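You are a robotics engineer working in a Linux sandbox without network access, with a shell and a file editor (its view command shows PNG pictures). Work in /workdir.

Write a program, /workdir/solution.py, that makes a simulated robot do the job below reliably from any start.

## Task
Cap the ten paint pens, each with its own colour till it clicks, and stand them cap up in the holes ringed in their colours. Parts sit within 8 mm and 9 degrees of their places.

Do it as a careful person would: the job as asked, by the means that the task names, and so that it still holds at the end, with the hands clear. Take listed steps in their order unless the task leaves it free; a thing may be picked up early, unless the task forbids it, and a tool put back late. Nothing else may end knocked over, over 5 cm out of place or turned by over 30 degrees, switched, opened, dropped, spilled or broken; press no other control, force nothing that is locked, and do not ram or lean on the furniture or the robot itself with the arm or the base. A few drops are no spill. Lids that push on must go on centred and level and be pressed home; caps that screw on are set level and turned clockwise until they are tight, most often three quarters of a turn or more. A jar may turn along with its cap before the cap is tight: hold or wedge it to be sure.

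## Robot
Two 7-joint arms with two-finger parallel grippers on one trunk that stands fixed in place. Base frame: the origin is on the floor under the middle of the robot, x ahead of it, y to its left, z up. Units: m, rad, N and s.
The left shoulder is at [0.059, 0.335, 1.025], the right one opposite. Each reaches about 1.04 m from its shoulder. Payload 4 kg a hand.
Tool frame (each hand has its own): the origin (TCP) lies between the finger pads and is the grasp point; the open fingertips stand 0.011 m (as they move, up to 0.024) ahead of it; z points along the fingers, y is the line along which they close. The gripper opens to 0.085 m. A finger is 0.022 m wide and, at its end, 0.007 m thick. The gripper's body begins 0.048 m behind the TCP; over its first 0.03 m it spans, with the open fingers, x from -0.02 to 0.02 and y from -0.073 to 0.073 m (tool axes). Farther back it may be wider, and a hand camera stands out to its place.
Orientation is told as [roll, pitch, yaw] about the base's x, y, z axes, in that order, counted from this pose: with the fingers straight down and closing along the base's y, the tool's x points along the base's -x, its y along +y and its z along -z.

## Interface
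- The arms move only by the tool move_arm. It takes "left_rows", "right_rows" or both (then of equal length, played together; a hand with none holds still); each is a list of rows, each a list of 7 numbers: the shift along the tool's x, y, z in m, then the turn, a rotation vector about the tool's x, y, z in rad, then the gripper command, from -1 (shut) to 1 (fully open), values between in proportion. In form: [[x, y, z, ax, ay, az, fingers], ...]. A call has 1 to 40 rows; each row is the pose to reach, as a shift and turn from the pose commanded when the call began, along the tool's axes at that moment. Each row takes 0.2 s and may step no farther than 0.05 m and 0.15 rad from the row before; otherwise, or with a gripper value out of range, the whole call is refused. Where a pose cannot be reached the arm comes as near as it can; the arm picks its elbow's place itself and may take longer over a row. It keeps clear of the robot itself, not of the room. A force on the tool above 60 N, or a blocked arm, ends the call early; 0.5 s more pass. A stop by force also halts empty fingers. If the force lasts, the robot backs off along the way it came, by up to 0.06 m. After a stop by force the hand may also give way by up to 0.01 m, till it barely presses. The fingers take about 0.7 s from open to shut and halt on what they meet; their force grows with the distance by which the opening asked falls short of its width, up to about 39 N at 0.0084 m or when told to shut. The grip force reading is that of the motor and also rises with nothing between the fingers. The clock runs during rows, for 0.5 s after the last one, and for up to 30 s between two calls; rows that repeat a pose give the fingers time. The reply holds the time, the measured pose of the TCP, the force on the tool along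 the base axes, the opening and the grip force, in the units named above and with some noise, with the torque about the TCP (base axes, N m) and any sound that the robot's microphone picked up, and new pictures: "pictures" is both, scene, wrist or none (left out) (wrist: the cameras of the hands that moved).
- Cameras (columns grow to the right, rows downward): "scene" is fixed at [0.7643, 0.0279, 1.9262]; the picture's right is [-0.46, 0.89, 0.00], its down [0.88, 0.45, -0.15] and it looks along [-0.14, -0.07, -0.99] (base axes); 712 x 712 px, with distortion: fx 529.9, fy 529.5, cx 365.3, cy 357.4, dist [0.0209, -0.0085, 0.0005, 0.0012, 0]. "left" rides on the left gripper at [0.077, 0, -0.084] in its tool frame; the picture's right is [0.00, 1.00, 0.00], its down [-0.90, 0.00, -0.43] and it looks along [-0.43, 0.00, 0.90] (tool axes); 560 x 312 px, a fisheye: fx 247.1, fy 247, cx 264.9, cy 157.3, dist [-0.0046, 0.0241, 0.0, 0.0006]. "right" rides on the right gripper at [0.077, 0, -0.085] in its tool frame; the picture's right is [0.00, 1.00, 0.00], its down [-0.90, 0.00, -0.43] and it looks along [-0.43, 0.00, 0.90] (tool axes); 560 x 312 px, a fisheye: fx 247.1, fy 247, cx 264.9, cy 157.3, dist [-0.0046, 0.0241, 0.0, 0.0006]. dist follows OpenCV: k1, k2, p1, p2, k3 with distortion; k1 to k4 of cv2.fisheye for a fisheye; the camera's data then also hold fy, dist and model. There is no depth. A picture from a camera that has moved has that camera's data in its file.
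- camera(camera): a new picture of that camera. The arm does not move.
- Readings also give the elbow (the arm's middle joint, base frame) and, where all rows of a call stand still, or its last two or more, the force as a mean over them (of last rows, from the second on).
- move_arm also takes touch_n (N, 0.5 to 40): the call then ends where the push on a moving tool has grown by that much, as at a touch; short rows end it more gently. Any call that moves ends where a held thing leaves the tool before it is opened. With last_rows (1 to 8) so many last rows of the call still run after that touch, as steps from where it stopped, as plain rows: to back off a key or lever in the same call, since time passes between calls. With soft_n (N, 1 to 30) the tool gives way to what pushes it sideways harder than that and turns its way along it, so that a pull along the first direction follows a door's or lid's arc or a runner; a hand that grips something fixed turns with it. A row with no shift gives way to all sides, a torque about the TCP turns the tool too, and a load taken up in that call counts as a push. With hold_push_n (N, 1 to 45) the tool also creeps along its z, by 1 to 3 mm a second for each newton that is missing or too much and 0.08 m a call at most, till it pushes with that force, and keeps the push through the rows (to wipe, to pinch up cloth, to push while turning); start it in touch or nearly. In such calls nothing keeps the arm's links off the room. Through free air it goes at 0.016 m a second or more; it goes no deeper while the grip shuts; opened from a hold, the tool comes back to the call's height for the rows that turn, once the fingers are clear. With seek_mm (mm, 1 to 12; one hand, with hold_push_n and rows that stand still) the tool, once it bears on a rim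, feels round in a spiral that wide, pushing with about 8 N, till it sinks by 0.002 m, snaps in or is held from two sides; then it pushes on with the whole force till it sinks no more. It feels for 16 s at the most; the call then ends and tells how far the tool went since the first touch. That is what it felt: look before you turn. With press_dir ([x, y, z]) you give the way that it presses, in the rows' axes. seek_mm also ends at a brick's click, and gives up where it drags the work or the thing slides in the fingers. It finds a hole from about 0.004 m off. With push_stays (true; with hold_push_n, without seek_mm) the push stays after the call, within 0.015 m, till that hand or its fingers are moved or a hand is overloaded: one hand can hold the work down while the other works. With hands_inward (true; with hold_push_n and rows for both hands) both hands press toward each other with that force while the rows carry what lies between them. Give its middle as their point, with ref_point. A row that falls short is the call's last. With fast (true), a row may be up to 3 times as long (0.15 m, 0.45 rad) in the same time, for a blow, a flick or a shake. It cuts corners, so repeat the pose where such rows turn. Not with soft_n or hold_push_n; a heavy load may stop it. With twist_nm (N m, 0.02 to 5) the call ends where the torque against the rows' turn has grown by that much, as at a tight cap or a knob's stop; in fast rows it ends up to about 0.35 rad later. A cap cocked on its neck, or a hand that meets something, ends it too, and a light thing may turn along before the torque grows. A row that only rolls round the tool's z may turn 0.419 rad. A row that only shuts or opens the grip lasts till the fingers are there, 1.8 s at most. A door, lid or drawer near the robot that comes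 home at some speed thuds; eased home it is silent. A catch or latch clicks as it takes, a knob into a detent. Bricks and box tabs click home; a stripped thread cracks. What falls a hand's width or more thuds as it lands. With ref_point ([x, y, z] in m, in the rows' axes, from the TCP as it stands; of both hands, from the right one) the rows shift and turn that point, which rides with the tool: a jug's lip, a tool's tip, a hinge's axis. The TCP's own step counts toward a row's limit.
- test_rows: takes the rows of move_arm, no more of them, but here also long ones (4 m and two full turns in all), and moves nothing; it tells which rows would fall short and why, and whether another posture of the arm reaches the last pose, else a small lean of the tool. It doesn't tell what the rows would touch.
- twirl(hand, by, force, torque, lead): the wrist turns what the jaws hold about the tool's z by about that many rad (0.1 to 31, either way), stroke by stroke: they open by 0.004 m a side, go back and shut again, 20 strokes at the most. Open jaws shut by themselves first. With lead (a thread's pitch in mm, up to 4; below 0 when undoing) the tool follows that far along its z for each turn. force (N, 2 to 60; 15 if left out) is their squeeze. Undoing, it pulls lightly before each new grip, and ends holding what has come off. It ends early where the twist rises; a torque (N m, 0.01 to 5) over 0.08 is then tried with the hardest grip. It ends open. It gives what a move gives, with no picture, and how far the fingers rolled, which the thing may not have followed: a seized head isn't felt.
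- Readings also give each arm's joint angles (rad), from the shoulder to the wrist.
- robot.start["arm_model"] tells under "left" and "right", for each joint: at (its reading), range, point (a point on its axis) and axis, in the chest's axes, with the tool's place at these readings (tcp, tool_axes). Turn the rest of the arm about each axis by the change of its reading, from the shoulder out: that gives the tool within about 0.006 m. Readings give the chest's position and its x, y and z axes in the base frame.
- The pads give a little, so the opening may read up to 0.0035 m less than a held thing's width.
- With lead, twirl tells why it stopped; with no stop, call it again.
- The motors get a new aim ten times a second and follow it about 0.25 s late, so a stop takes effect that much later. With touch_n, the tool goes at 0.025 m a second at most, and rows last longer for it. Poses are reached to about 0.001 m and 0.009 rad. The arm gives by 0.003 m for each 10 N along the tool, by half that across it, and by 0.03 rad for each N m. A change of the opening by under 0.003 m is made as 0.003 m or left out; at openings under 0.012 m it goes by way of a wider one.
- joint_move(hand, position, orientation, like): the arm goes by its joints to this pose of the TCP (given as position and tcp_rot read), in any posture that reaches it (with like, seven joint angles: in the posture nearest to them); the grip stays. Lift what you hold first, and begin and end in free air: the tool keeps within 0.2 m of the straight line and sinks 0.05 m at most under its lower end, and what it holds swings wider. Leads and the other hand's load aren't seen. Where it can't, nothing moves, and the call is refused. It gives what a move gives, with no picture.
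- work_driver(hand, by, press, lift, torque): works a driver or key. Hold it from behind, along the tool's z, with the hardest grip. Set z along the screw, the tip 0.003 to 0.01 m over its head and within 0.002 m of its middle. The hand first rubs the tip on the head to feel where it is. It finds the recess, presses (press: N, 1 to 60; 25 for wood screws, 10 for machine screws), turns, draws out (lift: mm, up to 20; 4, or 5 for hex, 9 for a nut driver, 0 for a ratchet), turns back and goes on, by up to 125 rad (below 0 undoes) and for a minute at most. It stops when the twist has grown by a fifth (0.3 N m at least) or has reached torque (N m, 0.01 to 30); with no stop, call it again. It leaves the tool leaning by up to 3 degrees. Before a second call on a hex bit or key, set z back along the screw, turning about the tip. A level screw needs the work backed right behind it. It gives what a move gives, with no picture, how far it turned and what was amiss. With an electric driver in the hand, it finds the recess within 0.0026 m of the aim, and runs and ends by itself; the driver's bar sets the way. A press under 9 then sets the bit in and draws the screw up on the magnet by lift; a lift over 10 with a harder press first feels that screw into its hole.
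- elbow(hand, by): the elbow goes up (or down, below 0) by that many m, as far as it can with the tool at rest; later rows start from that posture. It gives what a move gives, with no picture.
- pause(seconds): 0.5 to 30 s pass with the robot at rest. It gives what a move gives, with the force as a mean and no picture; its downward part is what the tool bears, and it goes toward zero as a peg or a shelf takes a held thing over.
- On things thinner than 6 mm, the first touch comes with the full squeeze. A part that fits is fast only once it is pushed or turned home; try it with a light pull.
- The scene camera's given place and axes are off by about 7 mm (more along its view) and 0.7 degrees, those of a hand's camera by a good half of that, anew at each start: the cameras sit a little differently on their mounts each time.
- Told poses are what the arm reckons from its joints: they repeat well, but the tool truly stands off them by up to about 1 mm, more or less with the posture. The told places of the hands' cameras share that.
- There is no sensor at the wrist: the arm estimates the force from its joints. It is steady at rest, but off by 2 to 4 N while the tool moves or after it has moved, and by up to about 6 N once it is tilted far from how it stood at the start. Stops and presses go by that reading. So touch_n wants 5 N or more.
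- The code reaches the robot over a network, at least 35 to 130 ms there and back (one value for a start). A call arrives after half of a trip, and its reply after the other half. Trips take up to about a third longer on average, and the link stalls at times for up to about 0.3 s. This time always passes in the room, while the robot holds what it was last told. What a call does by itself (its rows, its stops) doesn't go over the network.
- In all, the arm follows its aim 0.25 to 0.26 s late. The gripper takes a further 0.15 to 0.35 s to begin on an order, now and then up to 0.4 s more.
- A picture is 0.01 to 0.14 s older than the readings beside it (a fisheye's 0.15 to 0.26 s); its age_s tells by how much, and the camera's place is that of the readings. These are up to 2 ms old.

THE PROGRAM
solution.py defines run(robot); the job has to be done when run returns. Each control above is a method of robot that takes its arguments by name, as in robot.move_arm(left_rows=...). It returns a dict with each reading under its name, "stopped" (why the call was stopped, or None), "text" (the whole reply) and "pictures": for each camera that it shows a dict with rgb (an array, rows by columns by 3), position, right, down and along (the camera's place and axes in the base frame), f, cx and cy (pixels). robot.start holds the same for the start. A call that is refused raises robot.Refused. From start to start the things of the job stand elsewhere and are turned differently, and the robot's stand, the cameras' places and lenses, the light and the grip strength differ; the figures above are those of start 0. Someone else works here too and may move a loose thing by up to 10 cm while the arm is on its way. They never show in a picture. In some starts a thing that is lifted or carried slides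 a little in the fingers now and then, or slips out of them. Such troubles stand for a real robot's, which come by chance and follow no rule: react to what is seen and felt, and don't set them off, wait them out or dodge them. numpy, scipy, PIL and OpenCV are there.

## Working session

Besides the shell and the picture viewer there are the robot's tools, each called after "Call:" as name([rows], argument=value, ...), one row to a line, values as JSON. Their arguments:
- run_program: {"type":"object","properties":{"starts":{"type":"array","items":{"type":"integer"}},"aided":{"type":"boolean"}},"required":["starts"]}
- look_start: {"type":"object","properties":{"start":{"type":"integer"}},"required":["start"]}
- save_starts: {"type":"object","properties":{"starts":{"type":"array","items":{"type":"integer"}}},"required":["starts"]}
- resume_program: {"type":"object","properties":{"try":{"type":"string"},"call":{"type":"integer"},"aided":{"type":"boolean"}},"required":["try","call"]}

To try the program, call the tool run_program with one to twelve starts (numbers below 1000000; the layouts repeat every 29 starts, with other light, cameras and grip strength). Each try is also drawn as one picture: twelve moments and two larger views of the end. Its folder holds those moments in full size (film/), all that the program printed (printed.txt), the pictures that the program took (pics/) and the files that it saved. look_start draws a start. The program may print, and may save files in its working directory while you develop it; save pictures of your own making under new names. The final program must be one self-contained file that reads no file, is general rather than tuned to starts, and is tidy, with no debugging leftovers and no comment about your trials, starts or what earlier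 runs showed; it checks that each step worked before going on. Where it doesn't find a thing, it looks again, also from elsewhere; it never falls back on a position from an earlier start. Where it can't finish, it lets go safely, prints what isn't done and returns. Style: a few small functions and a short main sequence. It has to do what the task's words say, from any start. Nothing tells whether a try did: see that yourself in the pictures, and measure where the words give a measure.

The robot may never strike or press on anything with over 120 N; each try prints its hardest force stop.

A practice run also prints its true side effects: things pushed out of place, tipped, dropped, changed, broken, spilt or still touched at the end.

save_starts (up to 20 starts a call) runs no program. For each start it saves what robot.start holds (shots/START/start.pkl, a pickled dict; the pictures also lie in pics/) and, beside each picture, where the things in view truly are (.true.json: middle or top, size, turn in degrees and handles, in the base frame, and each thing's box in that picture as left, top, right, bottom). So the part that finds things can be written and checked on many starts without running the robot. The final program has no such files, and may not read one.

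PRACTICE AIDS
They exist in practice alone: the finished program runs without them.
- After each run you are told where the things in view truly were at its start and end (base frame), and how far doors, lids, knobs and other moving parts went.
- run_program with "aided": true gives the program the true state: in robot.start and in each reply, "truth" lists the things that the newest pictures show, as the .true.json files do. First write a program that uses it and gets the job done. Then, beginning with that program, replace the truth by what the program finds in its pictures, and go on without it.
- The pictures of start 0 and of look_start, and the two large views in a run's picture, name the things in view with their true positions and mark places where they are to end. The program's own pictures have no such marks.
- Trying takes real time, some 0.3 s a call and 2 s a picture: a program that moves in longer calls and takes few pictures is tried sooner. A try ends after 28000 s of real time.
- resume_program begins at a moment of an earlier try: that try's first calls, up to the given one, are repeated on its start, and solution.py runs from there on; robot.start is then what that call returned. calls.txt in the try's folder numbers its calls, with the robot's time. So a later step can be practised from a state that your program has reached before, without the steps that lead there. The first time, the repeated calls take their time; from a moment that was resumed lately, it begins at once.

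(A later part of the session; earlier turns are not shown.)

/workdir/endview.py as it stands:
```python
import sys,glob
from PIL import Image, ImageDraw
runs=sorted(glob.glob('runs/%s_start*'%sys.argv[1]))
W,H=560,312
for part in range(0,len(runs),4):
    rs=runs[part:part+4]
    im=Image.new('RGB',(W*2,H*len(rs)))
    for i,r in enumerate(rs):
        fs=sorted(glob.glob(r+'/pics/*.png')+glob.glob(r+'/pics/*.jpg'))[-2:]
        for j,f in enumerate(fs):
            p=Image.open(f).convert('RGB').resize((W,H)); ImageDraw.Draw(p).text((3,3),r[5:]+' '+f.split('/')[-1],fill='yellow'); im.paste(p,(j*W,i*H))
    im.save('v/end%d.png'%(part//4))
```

View /workdir/v/a.png

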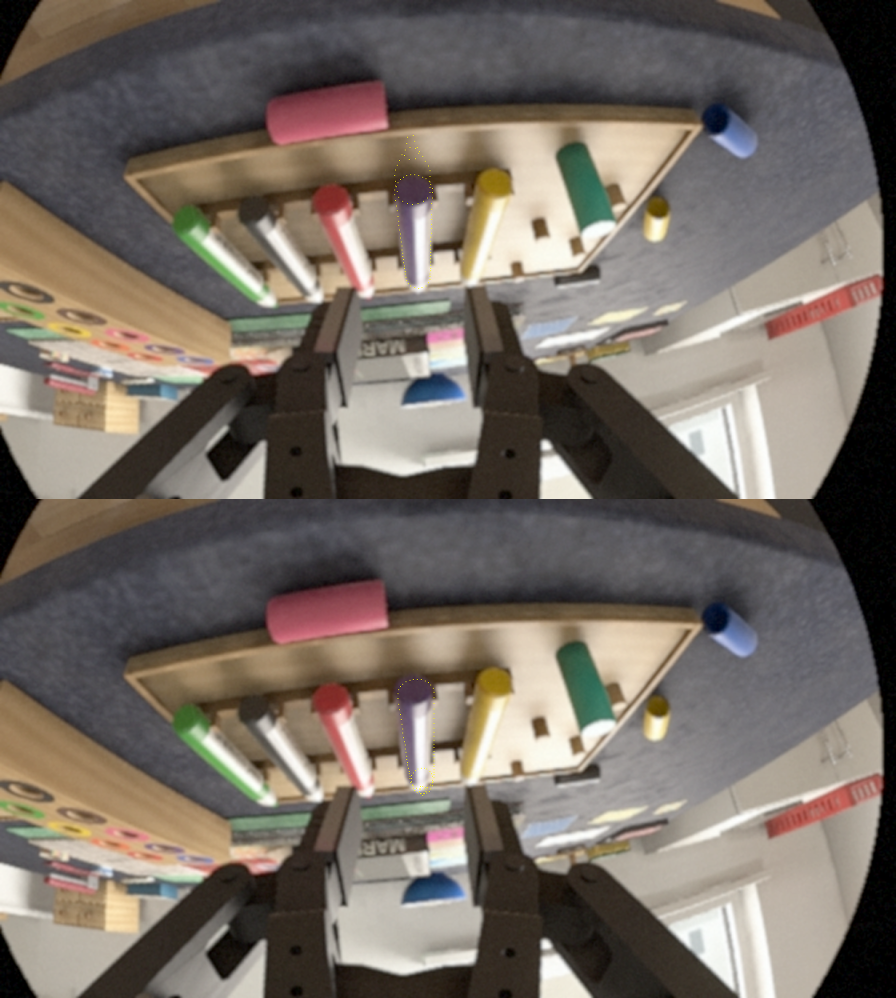

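Call:
run_program(starts=[160,161,162,163,164,165,166,167], aided=false)

```text
start 160: the program ran to its end; ended at 865 s after 563 calls; force stops 0; side effects: none; picture: runs/036_start160/film.png
truly, at the start (base frame, m): pen stand middle [0.706, 0.062, 0.783], turned 156.0 degrees; red paint pen middle [0.673, 0.305, 0.781], turned -90.0 degrees; orange paint pen middle [0.673, -0.171, 0.781], turned -90.0 degrees; yellow paint pen middle [0.673, 0.373, 0.781], turned -90.0 degrees; green paint pen middle [0.673, 0.237, 0.781], turned -90.0 degrees; teal paint pen middle [0.673, -0.239, 0.781], turned -90.0 degrees; blue paint pen middle [0.673, -0.205, 0.781], turned -90.0 degrees; purple paint pen middle [0.673, 0.339, 0.781], turned -90.0 degrees; pink paint pen middle [0.673, -0.137, 0.781], turned -90.0 degrees; brown paint pen middle [0.673, -0.273, 0.781], turned -90.0 degrees; black paint pen middle [0.673, 0.271, 0.781], turned -90.0 degrees; red pen cap middle [0.635, -0.359, 0.786], turned 118.0 degrees; orange pen cap middle [0.746, -0.342, 0.774], turned -25.0 degrees; yellow pen cap middle [0.568, 0.25, 0.768], turned 14.0 degrees; green pen cap middle [0.563, -0.314, 0.768], turned -138.0 degrees; teal pen cap middle [0.57, 0.294, 0.768], turned 179.0 degrees
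truly, at the end (base frame, m): pen stand middle [0.706, 0.062, 0.783], turned 156.0 degrees; red paint pen middle [0.771, 0.008, 0.836], turned -168.0 degrees; orange paint pen middle [0.729, 0.027, 0.836], turned -119.0 degrees; yellow paint pen middle [0.686, 0.044, 0.835], turned 173.0 degrees; green paint pen middle [0.643, 0.064, 0.835], turned -116.0 degrees; teal paint pen middle [0.601, 0.082, 0.834], turned -77.0 degrees; blue paint pen middle [0.809, 0.041, 0.837], turned -30.0 degrees; purple paint pen middle [0.767, 0.059, 0.836], turned -176.0 degrees; pink paint pen middle [0.724, 0.079, 0.836], turned -42.0 degrees; brown paint pen middle [0.683, 0.096, 0.835], turned -120.0 degrees; black paint pen middle [0.642, 0.115, 0.835], turned 14.0 degrees; red pen cap middle [0.77, 0.008, 0.887], turned 141.0 degrees; orange pen cap middle [0.728, 0.027, 0.887], turned -50.0 degrees; yellow pen cap middle [0.685, 0.044, 0.886], turned -25.0 degrees; green pen cap middle [0.642, 0.064, 0.885], turned -27.0 degrees; teal pen cap middle [0.601, 0.082, 0.885], turned -19.0 degrees
All ten pens are capped and stand in their holes.

start 161: the program ran to its end; ended at 815 s after 553 calls; force stops 0; side effects: none; picture: runs/036_start161/film.png
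truly, at the start (base frame, m): pen stand middle [0.692, -0.047, 0.781], turned -168.0 degrees; red paint pen middle [0.676, 0.232, 0.781], turned -85.0 degrees; orange paint pen middle [0.673, -0.221, 0.781], turned -90.0 degrees; yellow paint pen middle [0.67, 0.299, 0.781], turned -85.0 degrees; green paint pen middle [0.682, 0.164, 0.781], turned -85.0 degrees; teal paint pen middle [0.673, -0.289, 0.781], turned -90.0 degrees; blue paint pen middle [0.673, -0.255, 0.781], turned -90.0 degrees; purple paint pen middle [0.673, 0.265, 0.781], turned -85.0 degrees; pink paint pen middle [0.673, -0.187, 0.781], turned -90.0 degrees; brown paint pen middle [0.673, -0.323, 0.781], turned -90.0 degrees; black paint pen middle [0.679, 0.198, 0.781], turned -85.0 degrees; red pen cap middle [0.566, -0.315, 0.768], turned -2.0 degrees; orange pen cap middle [0.608, -0.412, 0.786], turned 44.0 degrees; yellow pen cap middle [0.793, 0.476, 0.768], turned -97.0 degrees; green pen cap middle [0.776, -0.424, 0.768], turned 176.0 degrees; teal pen cap middle [0.627, 0.331, 0.774], turned -18.0 degrees
truly, at the end (base frame, m): pen stand middle [0.692, -0.047, 0.781], turned -168.0 degrees; red paint pen middle [0.776, -0.053, 0.835], turned -157.0 degrees; orange paint pen middle [0.73, -0.064, 0.835], turned -122.0 degrees; yellow paint pen middle [0.686, -0.073, 0.834], turned -69.0 degrees; green paint pen middle [0.641, -0.082, 0.834], turned -136.0 degrees; teal paint pen middle [0.596, -0.093, 0.834], turned 3.0 degrees; blue paint pen middle [0.789, -0.004, 0.835], turned -13.0 degrees; purple paint pen middle [0.744, -0.013, 0.835], turned -180.0 degrees; pink paint pen middle [0.699, -0.023, 0.835], turned -28.0 degrees; brown paint pen middle [0.653, -0.032,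 0.834], turned -130.0 degrees; black paint pen middle [0.608, -0.041, 0.834], turned -46.0 degrees; red pen cap middle [0.775, -0.053, 0.886], turned -176.0 degrees; orange pen cap middle [0.73, -0.064, 0.885], turned 95.0 degrees; yellow pen cap middle [0.686, -0.073, 0.885], turned -179.0 degrees; green pen cap middle [0.641, -0.082, 0.885], turned 2.0 degrees; teal pen cap middle [0.596, -0.093, 0.885], turned -60.0 degrees
Setback: the yellow cap is not where it was
Setback: the yellow cap did not click; it stopped 31 mm short
All ten pens are capped and stand in their holes.

start 162: the program ran to its end; ended at 905 s after 596 calls; force stops 0; side effects: none; picture: runs/036_start162/film.png
truly, at the start (base frame, m): pen stand middle [0.726, 0.051, 0.781], turned 176.0 degrees; red paint pen middle [0.739, 0.289, 0.781], turned -98.0 degrees; orange paint pen middle [0.704, -0.215, 0.781], turned -89.0 degrees; yellow paint pen middle [0.749, 0.356, 0.781], turned -98.0 degrees; green paint pen middle [0.729, 0.221, 0.781], turned -98.0 degrees; teal paint pen middle [0.705, -0.283, 0.781], turned -89.0 degrees; blue paint pen middle [0.705, -0.249, 0.781], turned -89.0 degrees; purple paint pen middle [0.744, 0.322, 0.781], turned -98.0 degrees; pink paint pen middle [0.703, -0.181, 0.781], turned -89.0 degrees; brown paint pen middle [0.706, -0.317, 0.781], turned -89.0 degrees; black paint pen middle [0.734, 0.255, 0.781], turned -98.0 degrees; red pen cap middle [0.696, -0.436, 0.768], turned -91.0 degrees; orange pen cap middle [0.734, -0.357, 0.774], turned 7.0 degrees; yellow pen cap middle [0.616, 0.286, 0.768], turned -18.0 degrees; green pen cap middle [0.686, -0.352, 0.774], turned 166.0 degrees; teal pen cap middle [0.78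, 0.401, 0.774], turned -19.0 degrees
truly, at the end (base frame, m): pen stand middle [0.726, 0.051, 0.781], turned 176.0 degrees; red paint pen middle [0.806, 0.022, 0.834], turned -139.0 degrees; orange paint pen middle [0.76, 0.024, 0.834], turned -141.0 degrees; yellow paint pen middle [0.714, 0.028, 0.834], turned -118.0 degrees; green paint pen middle [0.668, 0.033, 0.834], turned -113.0 degrees; teal paint pen middle [0.621, 0.034, 0.834], turned 30.0 degrees; blue paint pen middle [0.832, 0.066, 0.834], turned -14.0 degrees; purple paint pen middle [0.785, 0.069, 0.834], turned -136.0 degrees; pink paint pen middle [0.739, 0.073, 0.834], turned -2.0 degrees; brown paint pen middle [0.693, 0.075, 0.834], turned -78.0 degrees; black paint pen middle [0.646, 0.08, 0.834], turned -80.0 degrees; red pen cap middle [0.806, 0.022, 0.885], turned 141.0 degrees; orange pen cap middle [0.76, 0.024, 0.885], turned -3.0 degrees; yellow pen cap middle [0.714, 0.028, 0.885], turned -92.0 degrees; green pen cap middle [0.668, 0.033, 0.885], turned 37.0 degrees; teal pen cap middle [0.621, 0.034, 0.885], turned -78.0 degrees
Setback: the purple capped pen missed its hole
Setback: the orange cap slipped from the right hand
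All ten pens are capped and stand in their holes.

start 163: the program ran to its end; ended at 791 s after 540 calls; force stops 0; side effects: none; picture: runs/036_start163/film.png
truly, at the start (base frame, m): pen stand middle [0.639, -0.036, 0.781], turned 58.0 degrees; red paint pen middle [0.651, 0.215, 0.781], turned -87.0 degrees; orange paint pen middle [0.642, -0.301, 0.781], turned -100.0 degrees; yellow paint pen middle [0.648, 0.283, 0.781], turned -87.0 degrees; green paint pen middle [0.655, 0.147, 0.781], turned -87.0 degrees; teal paint pen middle [0.631, -0.368, 0.781], turned -100.0 degrees; blue paint pen middle [0.636, -0.334, 0.781], turned -100.0 degrees; purple paint pen middle [0.65, 0.249, 0.781], turned -87.0 degrees; pink paint pen middle [0.648, -0.267, 0.781], turned -100.0 degrees; brown paint pen middle [0.625, -0.401, 0.781], turned -100.0 degrees; black paint pen middle [0.653, 0.181, 0.781], turned -87.0 degrees; red pen cap middle [0.684, -0.453, 0.786], turned 75.0 degrees; orange pen cap middle [0.537, -0.205, 0.768], turned -71.0 degrees; yellow pen cap middle [0.708, 0.365, 0.774], turned -110.0 degrees; green pen cap middle [0.62, -0.483, 0.774], turned 60.0 degrees; teal pen cap middle [0.584, 0.319, 0.786], turned -87.0 degrees
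truly, at the end (base frame, m): pen stand middle [0.639, -0.036, 0.781], turned 58.0 degrees; red paint pen middle [0.578, -0.093, 0.834], turned -94.0 degrees; orange paint pen middle [0.602, -0.054, 0.834], turned -172.0 degrees; yellow paint pen middle [0.626, -0.014, 0.834], turned -24.0 degrees; green paint pen middle [0.651, 0.024, 0.834], turned -124.0 degrees; teal paint pen middle [0.674, 0.064, 0.834], turned -8.0 degrees; blue paint pen middle [0.605, -0.136, 0.834], turned -7.0 degrees; purple paint pen middle [0.628, -0.097, 0.834], turned -109.0 degrees; pink paint pen middle [0.653, -0.059, 0.834], turned -3.0 degrees; brown paint pen middle [0.678, -0.019, 0.834], turned 9.0 degrees; black paint pen middle [0.701, 0.02, 0.834], turned -13.0 degrees; red pen cap middle [0.578, -0.093, 0.885], turned 172.0 degrees; orange pen cap middle [0.602, -0.054, 0.885], turned 59.0 degrees; yellow pen cap middle [0.626, -0.014, 0.885], turned 73.0 degrees; green pen cap middle [0.651, 0.024, 0.885], turned 157.0 degrees; teal pen cap middle [0.674, 0.064, 0.885], turned -110.0 degrees
Setback: the orange capped pen missed its hole
All ten pens are capped and stand in their holes.

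start 164: the program ran to its end; ended at 735 s after 518 calls; force stops 0; side effects: none; picture: runs/036_start164/film.png
truly, at the start (base frame, m): pen stand middle [0.717, 0.0, 0.781], turned -78.0 degrees; red paint pen middle [0.656, 0.272, 0.781], turned -88.0 degrees; orange paint pen middle [0.693, -0.221, 0.781], turned -90.0 degrees; yellow paint pen middle [0.654, 0.339, 0.781], turned -88.0 degrees; green paint pen middle [0.659, 0.204, 0.781], turned -88.0 degrees; teal paint pen middle [0.693, -0.289, 0.781], turned -90.0 degrees; blue paint pen middle [0.693, -0.255, 0.781], turned -90.0 degrees; purple paint pen middle [0.655, 0.305, 0.781], turned -88.0 degrees; pink paint pen middle [0.693, -0.187, 0.781], turned -90.0 degrees; brown paint pen middle [0.693, -0.323, 0.781], turned -90.0 degrees; black paint pen middle [0.658, 0.238, 0.781], turned -88.0 degrees; red pen cap middle [0.577, -0.353, 0.768], turned 37.0 degrees; orange pen cap middle [0.772, -0.352, 0.786], turned -80.0 degrees; yellow pen cap middle [0.72, 0.419, 0.774], turned -38.0 degrees; green pen cap middle [0.696, -0.407, 0.774], turned -107.0 degrees; teal pen cap middle [0.577, 0.405, 0.774], turned 8.0 degrees
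truly, at the end (base frame, m): pen stand middle [0.717, 0.0, 0.781], turned -78.0 degrees; red paint pen middle [0.721, 0.083, 0.834], turned -168.0 degrees; orange paint pen middle [0.731, 0.038, 0.834], turned -148.0 degrees; yellow paint pen middle [0.74, -0.006, 0.834], turned -132.0 degrees; green paint pen middle [0.751, -0.051, 0.834], turned -149.0 degrees; teal paint pen middle [0.761, -0.095, 0.834], turned -50.0 degrees; blue paint pen middle [0.672, 0.096, 0.834], turned -16.0 degrees; purple paint pen middle [0.682, 0.051, 0.834], turned -159.0 degrees; pink paint pen middle [0.692, 0.007, 0.834], turned -16.0 degrees; brown paint pen middle [0.701, -0.04, 0.834], turned -57.0 degrees; black paint pen middle [0.71, -0.084, 0.834], turned -25.0 degrees; red pen cap middle [0.721, 0.083, 0.885], turned 100.0 degrees; orange pen cap middle [0.731, 0.038, 0.885], turned 155.0 degrees; yellow pen cap middle [0.74, -0.006, 0.885], turned -80.0 degrees; green pen cap middle [0.751, -0.051, 0.885], turned -80.0 degrees; teal pen cap middle [0.761, -0.095, 0.885], turned 59.0 degrees
All ten pens are capped and stand in their holes.

start 165: the program ran to its end; ended at 908 s after 598 calls; force stops 0; side effects: none; picture: runs/036_start165/film.png
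truly, at the start (base frame, m): pen stand middle [0.58, -0.061, 0.781], turned -97.0 degrees; red paint pen middle [0.573, 0.205, 0.781], turned -90.0 degrees; orange paint pen middle [0.573, -0.271, 0.781], turned -90.0 degrees; yellow paint pen middle [0.573, 0.273, 0.781], turned -90.0 degrees; green paint pen middle [0.573, 0.137, 0.781], turned -90.0 degrees; teal paint pen middle [0.573, -0.339, 0.781], turned -90.0 degrees; blue paint pen middle [0.573, -0.305, 0.781], turned -90.0 degrees; purple paint pen middle [0.573, 0.239, 0.781], turned -90.0 degrees; pink paint pen middle [0.573, -0.237, 0.781], turned -90.0 degrees; brown paint pen middle [0.573, -0.373, 0.781], turned -90.0 degrees; black paint pen middle [0.573, 0.171, 0.781], turned -90.0 degrees; red pen cap middle [0.65, -0.484, 0.768], turned -93.0 degrees; orange pen cap middle [0.533, -0.461, 0.774], turned -97.0 degrees; yellow pen cap middle [0.475, 0.183, 0.768], turned 1.0 degrees; green pen cap middle [0.675, -0.276, 0.768], turned 179.0 degrees; teal pen cap middle [0.679, 0.153, 0.768], turned 1.0 degrees
truly, at the end (base frame, m): pen stand middle [0.58, -0.061, 0.781], turned -97.0 degrees; red paint pen middle [0.614, 0.017, 0.834], turned -147.0 degrees; orange paint pen middle [0.608, -0.03, 0.834], turned -127.0 degrees; yellow paint pen middle [0.602, -0.075, 0.834], turned -44.0 degrees; green paint pen middle [0.596, -0.121, 0.834], turned -139.0 degrees; teal paint pen middle [0.59, -0.167, 0.834], turned -29.0 degrees; blue paint pen middle [0.57, 0.045, 0.834], turned 27.0 degrees; purple paint pen middle [0.565, -0.001, 0.834], turned -134.0 degrees; pink paint pen middle [0.559, -0.047, 0.834], turned 11.0 degrees; brown paint pen middle [0.553, -0.092, 0.834], turned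 -120.0 degrees; black paint pen middle [0.546, -0.137, 0.834], turned -56.0 degrees; red pen cap middle [0.614, 0.017, 0.885], turned 155.0 degrees; orange pen cap middle [0.608, -0.03, 0.885], turned -27.0 degrees; yellow pen cap middle [0.602, -0.075, 0.885], turned 82.0 degrees; green pen cap middle [0.596, -0.121, 0.885], turned -56.0 degrees; teal pen cap middle [0.59, -0.167, 0.885], turned -156.0 degrees
All ten pens are capped and stand in their holes.

start 166: the program ran to its end; ended at 871 s after 608 calls; force stops 0; side effects: none; picture: runs/036_start166/film.png
truly, at the start (base frame, m): pen stand middle [0.695, 0.054, 0.781], turned -90.0 degrees; red paint pen middle [0.623, 0.305, 0.781], turned -90.0 degrees; orange paint pen middle [0.623, -0.171, 0.781], turned -90.0 degrees; yellow paint pen middle [0.623, 0.373, 0.781], turned -90.0 degrees; green paint pen middle [0.623, 0.237, 0.781], turned -90.0 degrees; teal paint pen middle [0.623, -0.239, 0.781], turned -90.0 degrees; blue paint pen middle [0.623, -0.205, 0.781], turned -90.0 degrees; purple paint pen middle [0.623, 0.339, 0.781], turned -90.0 degrees; pink paint pen middle [0.623, -0.137, 0.781], turned -90.0 degrees; brown paint pen middle [0.623, -0.273, 0.781], turned -90.0 degrees; black paint pen middle [0.623, 0.271, 0.781], turned -90.0 degrees; red pen cap middle [0.726, -0.229, 0.768], turned 4.0 degrees; orange pen cap middle [0.658, -0.494, 0.768], turned -90.0 degrees; yellow pen cap middle [0.726, 0.377, 0.768], turned 177.0 degrees; green pen cap middle [0.524, -0.344, 0.768], turned -174.0 degrees; teal pen cap middle [0.619, 0.517, 0.768], turned 90.0 degrees
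truly, at the end (base frame, m): pen stand middle [0.695, 0.054, 0.781], turned -90.0 degrees; red paint pen middle [0.717, 0.136, 0.834], turned -146.0 degrees; orange paint pen middle [0.718, 0.089, 0.834], turned -143.0 degrees; yellow paint pen middle [0.719, 0.043, 0.834], turned -138.0 degrees; green paint pen middle [0.719, -0.003, 0.834], turned -166.0 degrees; teal paint pen middle [0.719, -0.05, 0.834], turned -2.0 degrees; blue paint pen middle [0.672, 0.156, 0.834], turned 4.0 degrees; purple paint pen middle [0.672, 0.111, 0.834], turned -173.0 degrees; pink paint pen middle [0.672, 0.064, 0.834], turned -3.0 degrees; brown paint pen middle [0.673, 0.019, 0.834], turned -164.0 degrees; black paint pen middle [0.672, -0.026, 0.834], turned -27.0 degrees; red pen cap middle [0.717, 0.136, 0.885], turned 121.0 degrees; orange pen cap middle [0.718, 0.088, 0.885], turned -41.0 degrees; yellow pen cap middle [0.719, 0.043, 0.885], turned 71.0 degrees; green pen cap middle [0.719, -0.003, 0.885], turned -64.0 degrees; teal pen cap middle [0.719, -0.05, 0.885], turned 151.0 degrees
All ten pens are capped and stand in their holes.

start 167: the program ran to its end; ended at 823 s after 537 calls; force stops 0; side effects: none; picture: runs/036_start167/film.png
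truly, at the start (base frame, m): pen stand middle [0.647, 0.048, 0.783], turned -173.0 degrees; red paint pen middle [0.604, 0.298, 0.781], turned -87.0 degrees; orange paint pen middle [0.623, -0.221, 0.781], turned -90.0 degrees; yellow paint pen middle [0.601, 0.366, 0.781], turned -87.0 degrees; green paint pen middle [0.607, 0.23, 0.781], turned -87.0 degrees; teal paint pen middle [0.623, -0.289, 0.781], turned -90.0 degrees; blue paint pen middle [0.623, -0.255, 0.781], turned -90.0 degrees; purple paint pen middle [0.602, 0.332, 0.781], turned -87.0 degrees; pink paint pen middle [0.623, -0.187, 0.781], turned -90.0 degrees; brown paint pen middle [0.623, -0.323, 0.781], turned -90.0 degrees; black paint pen middle [0.605, 0.264, 0.781], turned -87.0 degrees; red pen cap middle [0.613, -0.154, 0.768], turned 88.0 degrees; orange pen cap middle [0.576, -0.412, 0.774], turned -95.0 degrees; yellow pen cap middle [0.62, 0.398, 0.774], turned 133.0 degrees; green pen cap middle [0.518, -0.251, 0.768], turned -1.0 degrees; teal pen cap middle [0.564, 0.156, 0.768], turned 68.0 degrees
truly, at the end (base frame, m): pen stand middle [0.647, 0.048, 0.783], turned -173.0 degrees; red paint pen middle [0.729, 0.034, 0.837], turned -153.0 degrees; orange paint pen middle [0.683, 0.03, 0.836], turned -137.0 degrees; yellow paint pen middle [0.638, 0.023, 0.835], turned -84.0 degrees; green paint pen middle [0.592, 0.019, 0.835], turned -101.0 degrees; teal paint pen middle [0.547, 0.013, 0.834], turned 20.0 degrees; blue paint pen middle [0.747, 0.083, 0.837], turned -35.0 degrees; purple paint pen middle [0.702, 0.078, 0.836], turned -145.0 degrees; pink paint pen middle [0.655, 0.072, 0.836], turned -62.0 degrees; brown paint pen middle [0.608, 0.066, 0.835], turned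 -114.0 degrees; black paint pen middle [0.564, 0.062, 0.834], turned -43.0 degrees; red pen cap middle [0.729, 0.034, 0.887], turned -44.0 degrees; orange pen cap middle [0.682, 0.03, 0.887], turned 82.0 degrees; yellow pen cap middle [0.637, 0.023, 0.886], turned 37.0 degrees; green pen cap middle [0.591, 0.019, 0.886], turned -16.0 degrees; teal pen cap middle [0.546, 0.013, 0.885], turned 106.0 degrees
Setback: the teal capped pen missed its hole
All ten pens are capped and stand in their holes.
```

```bash
cd /workdir && md5sum solution.py final_v11.py && OMP_NUM_THREADS=1 timeout 60 python3 endview.py 036; ls -la v/end*.png
```

```text
42eec09ae72f24fc17673406a5edbd3b  solution.py
42eec09ae72f24fc17673406a5edbd3b  final_v11.py
-rw-r--r-- 1 agent agent 2002835 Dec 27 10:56 v/end0.png
-rw-r--r-- 1 agent agent 2155168 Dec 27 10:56 v/end1.png
```

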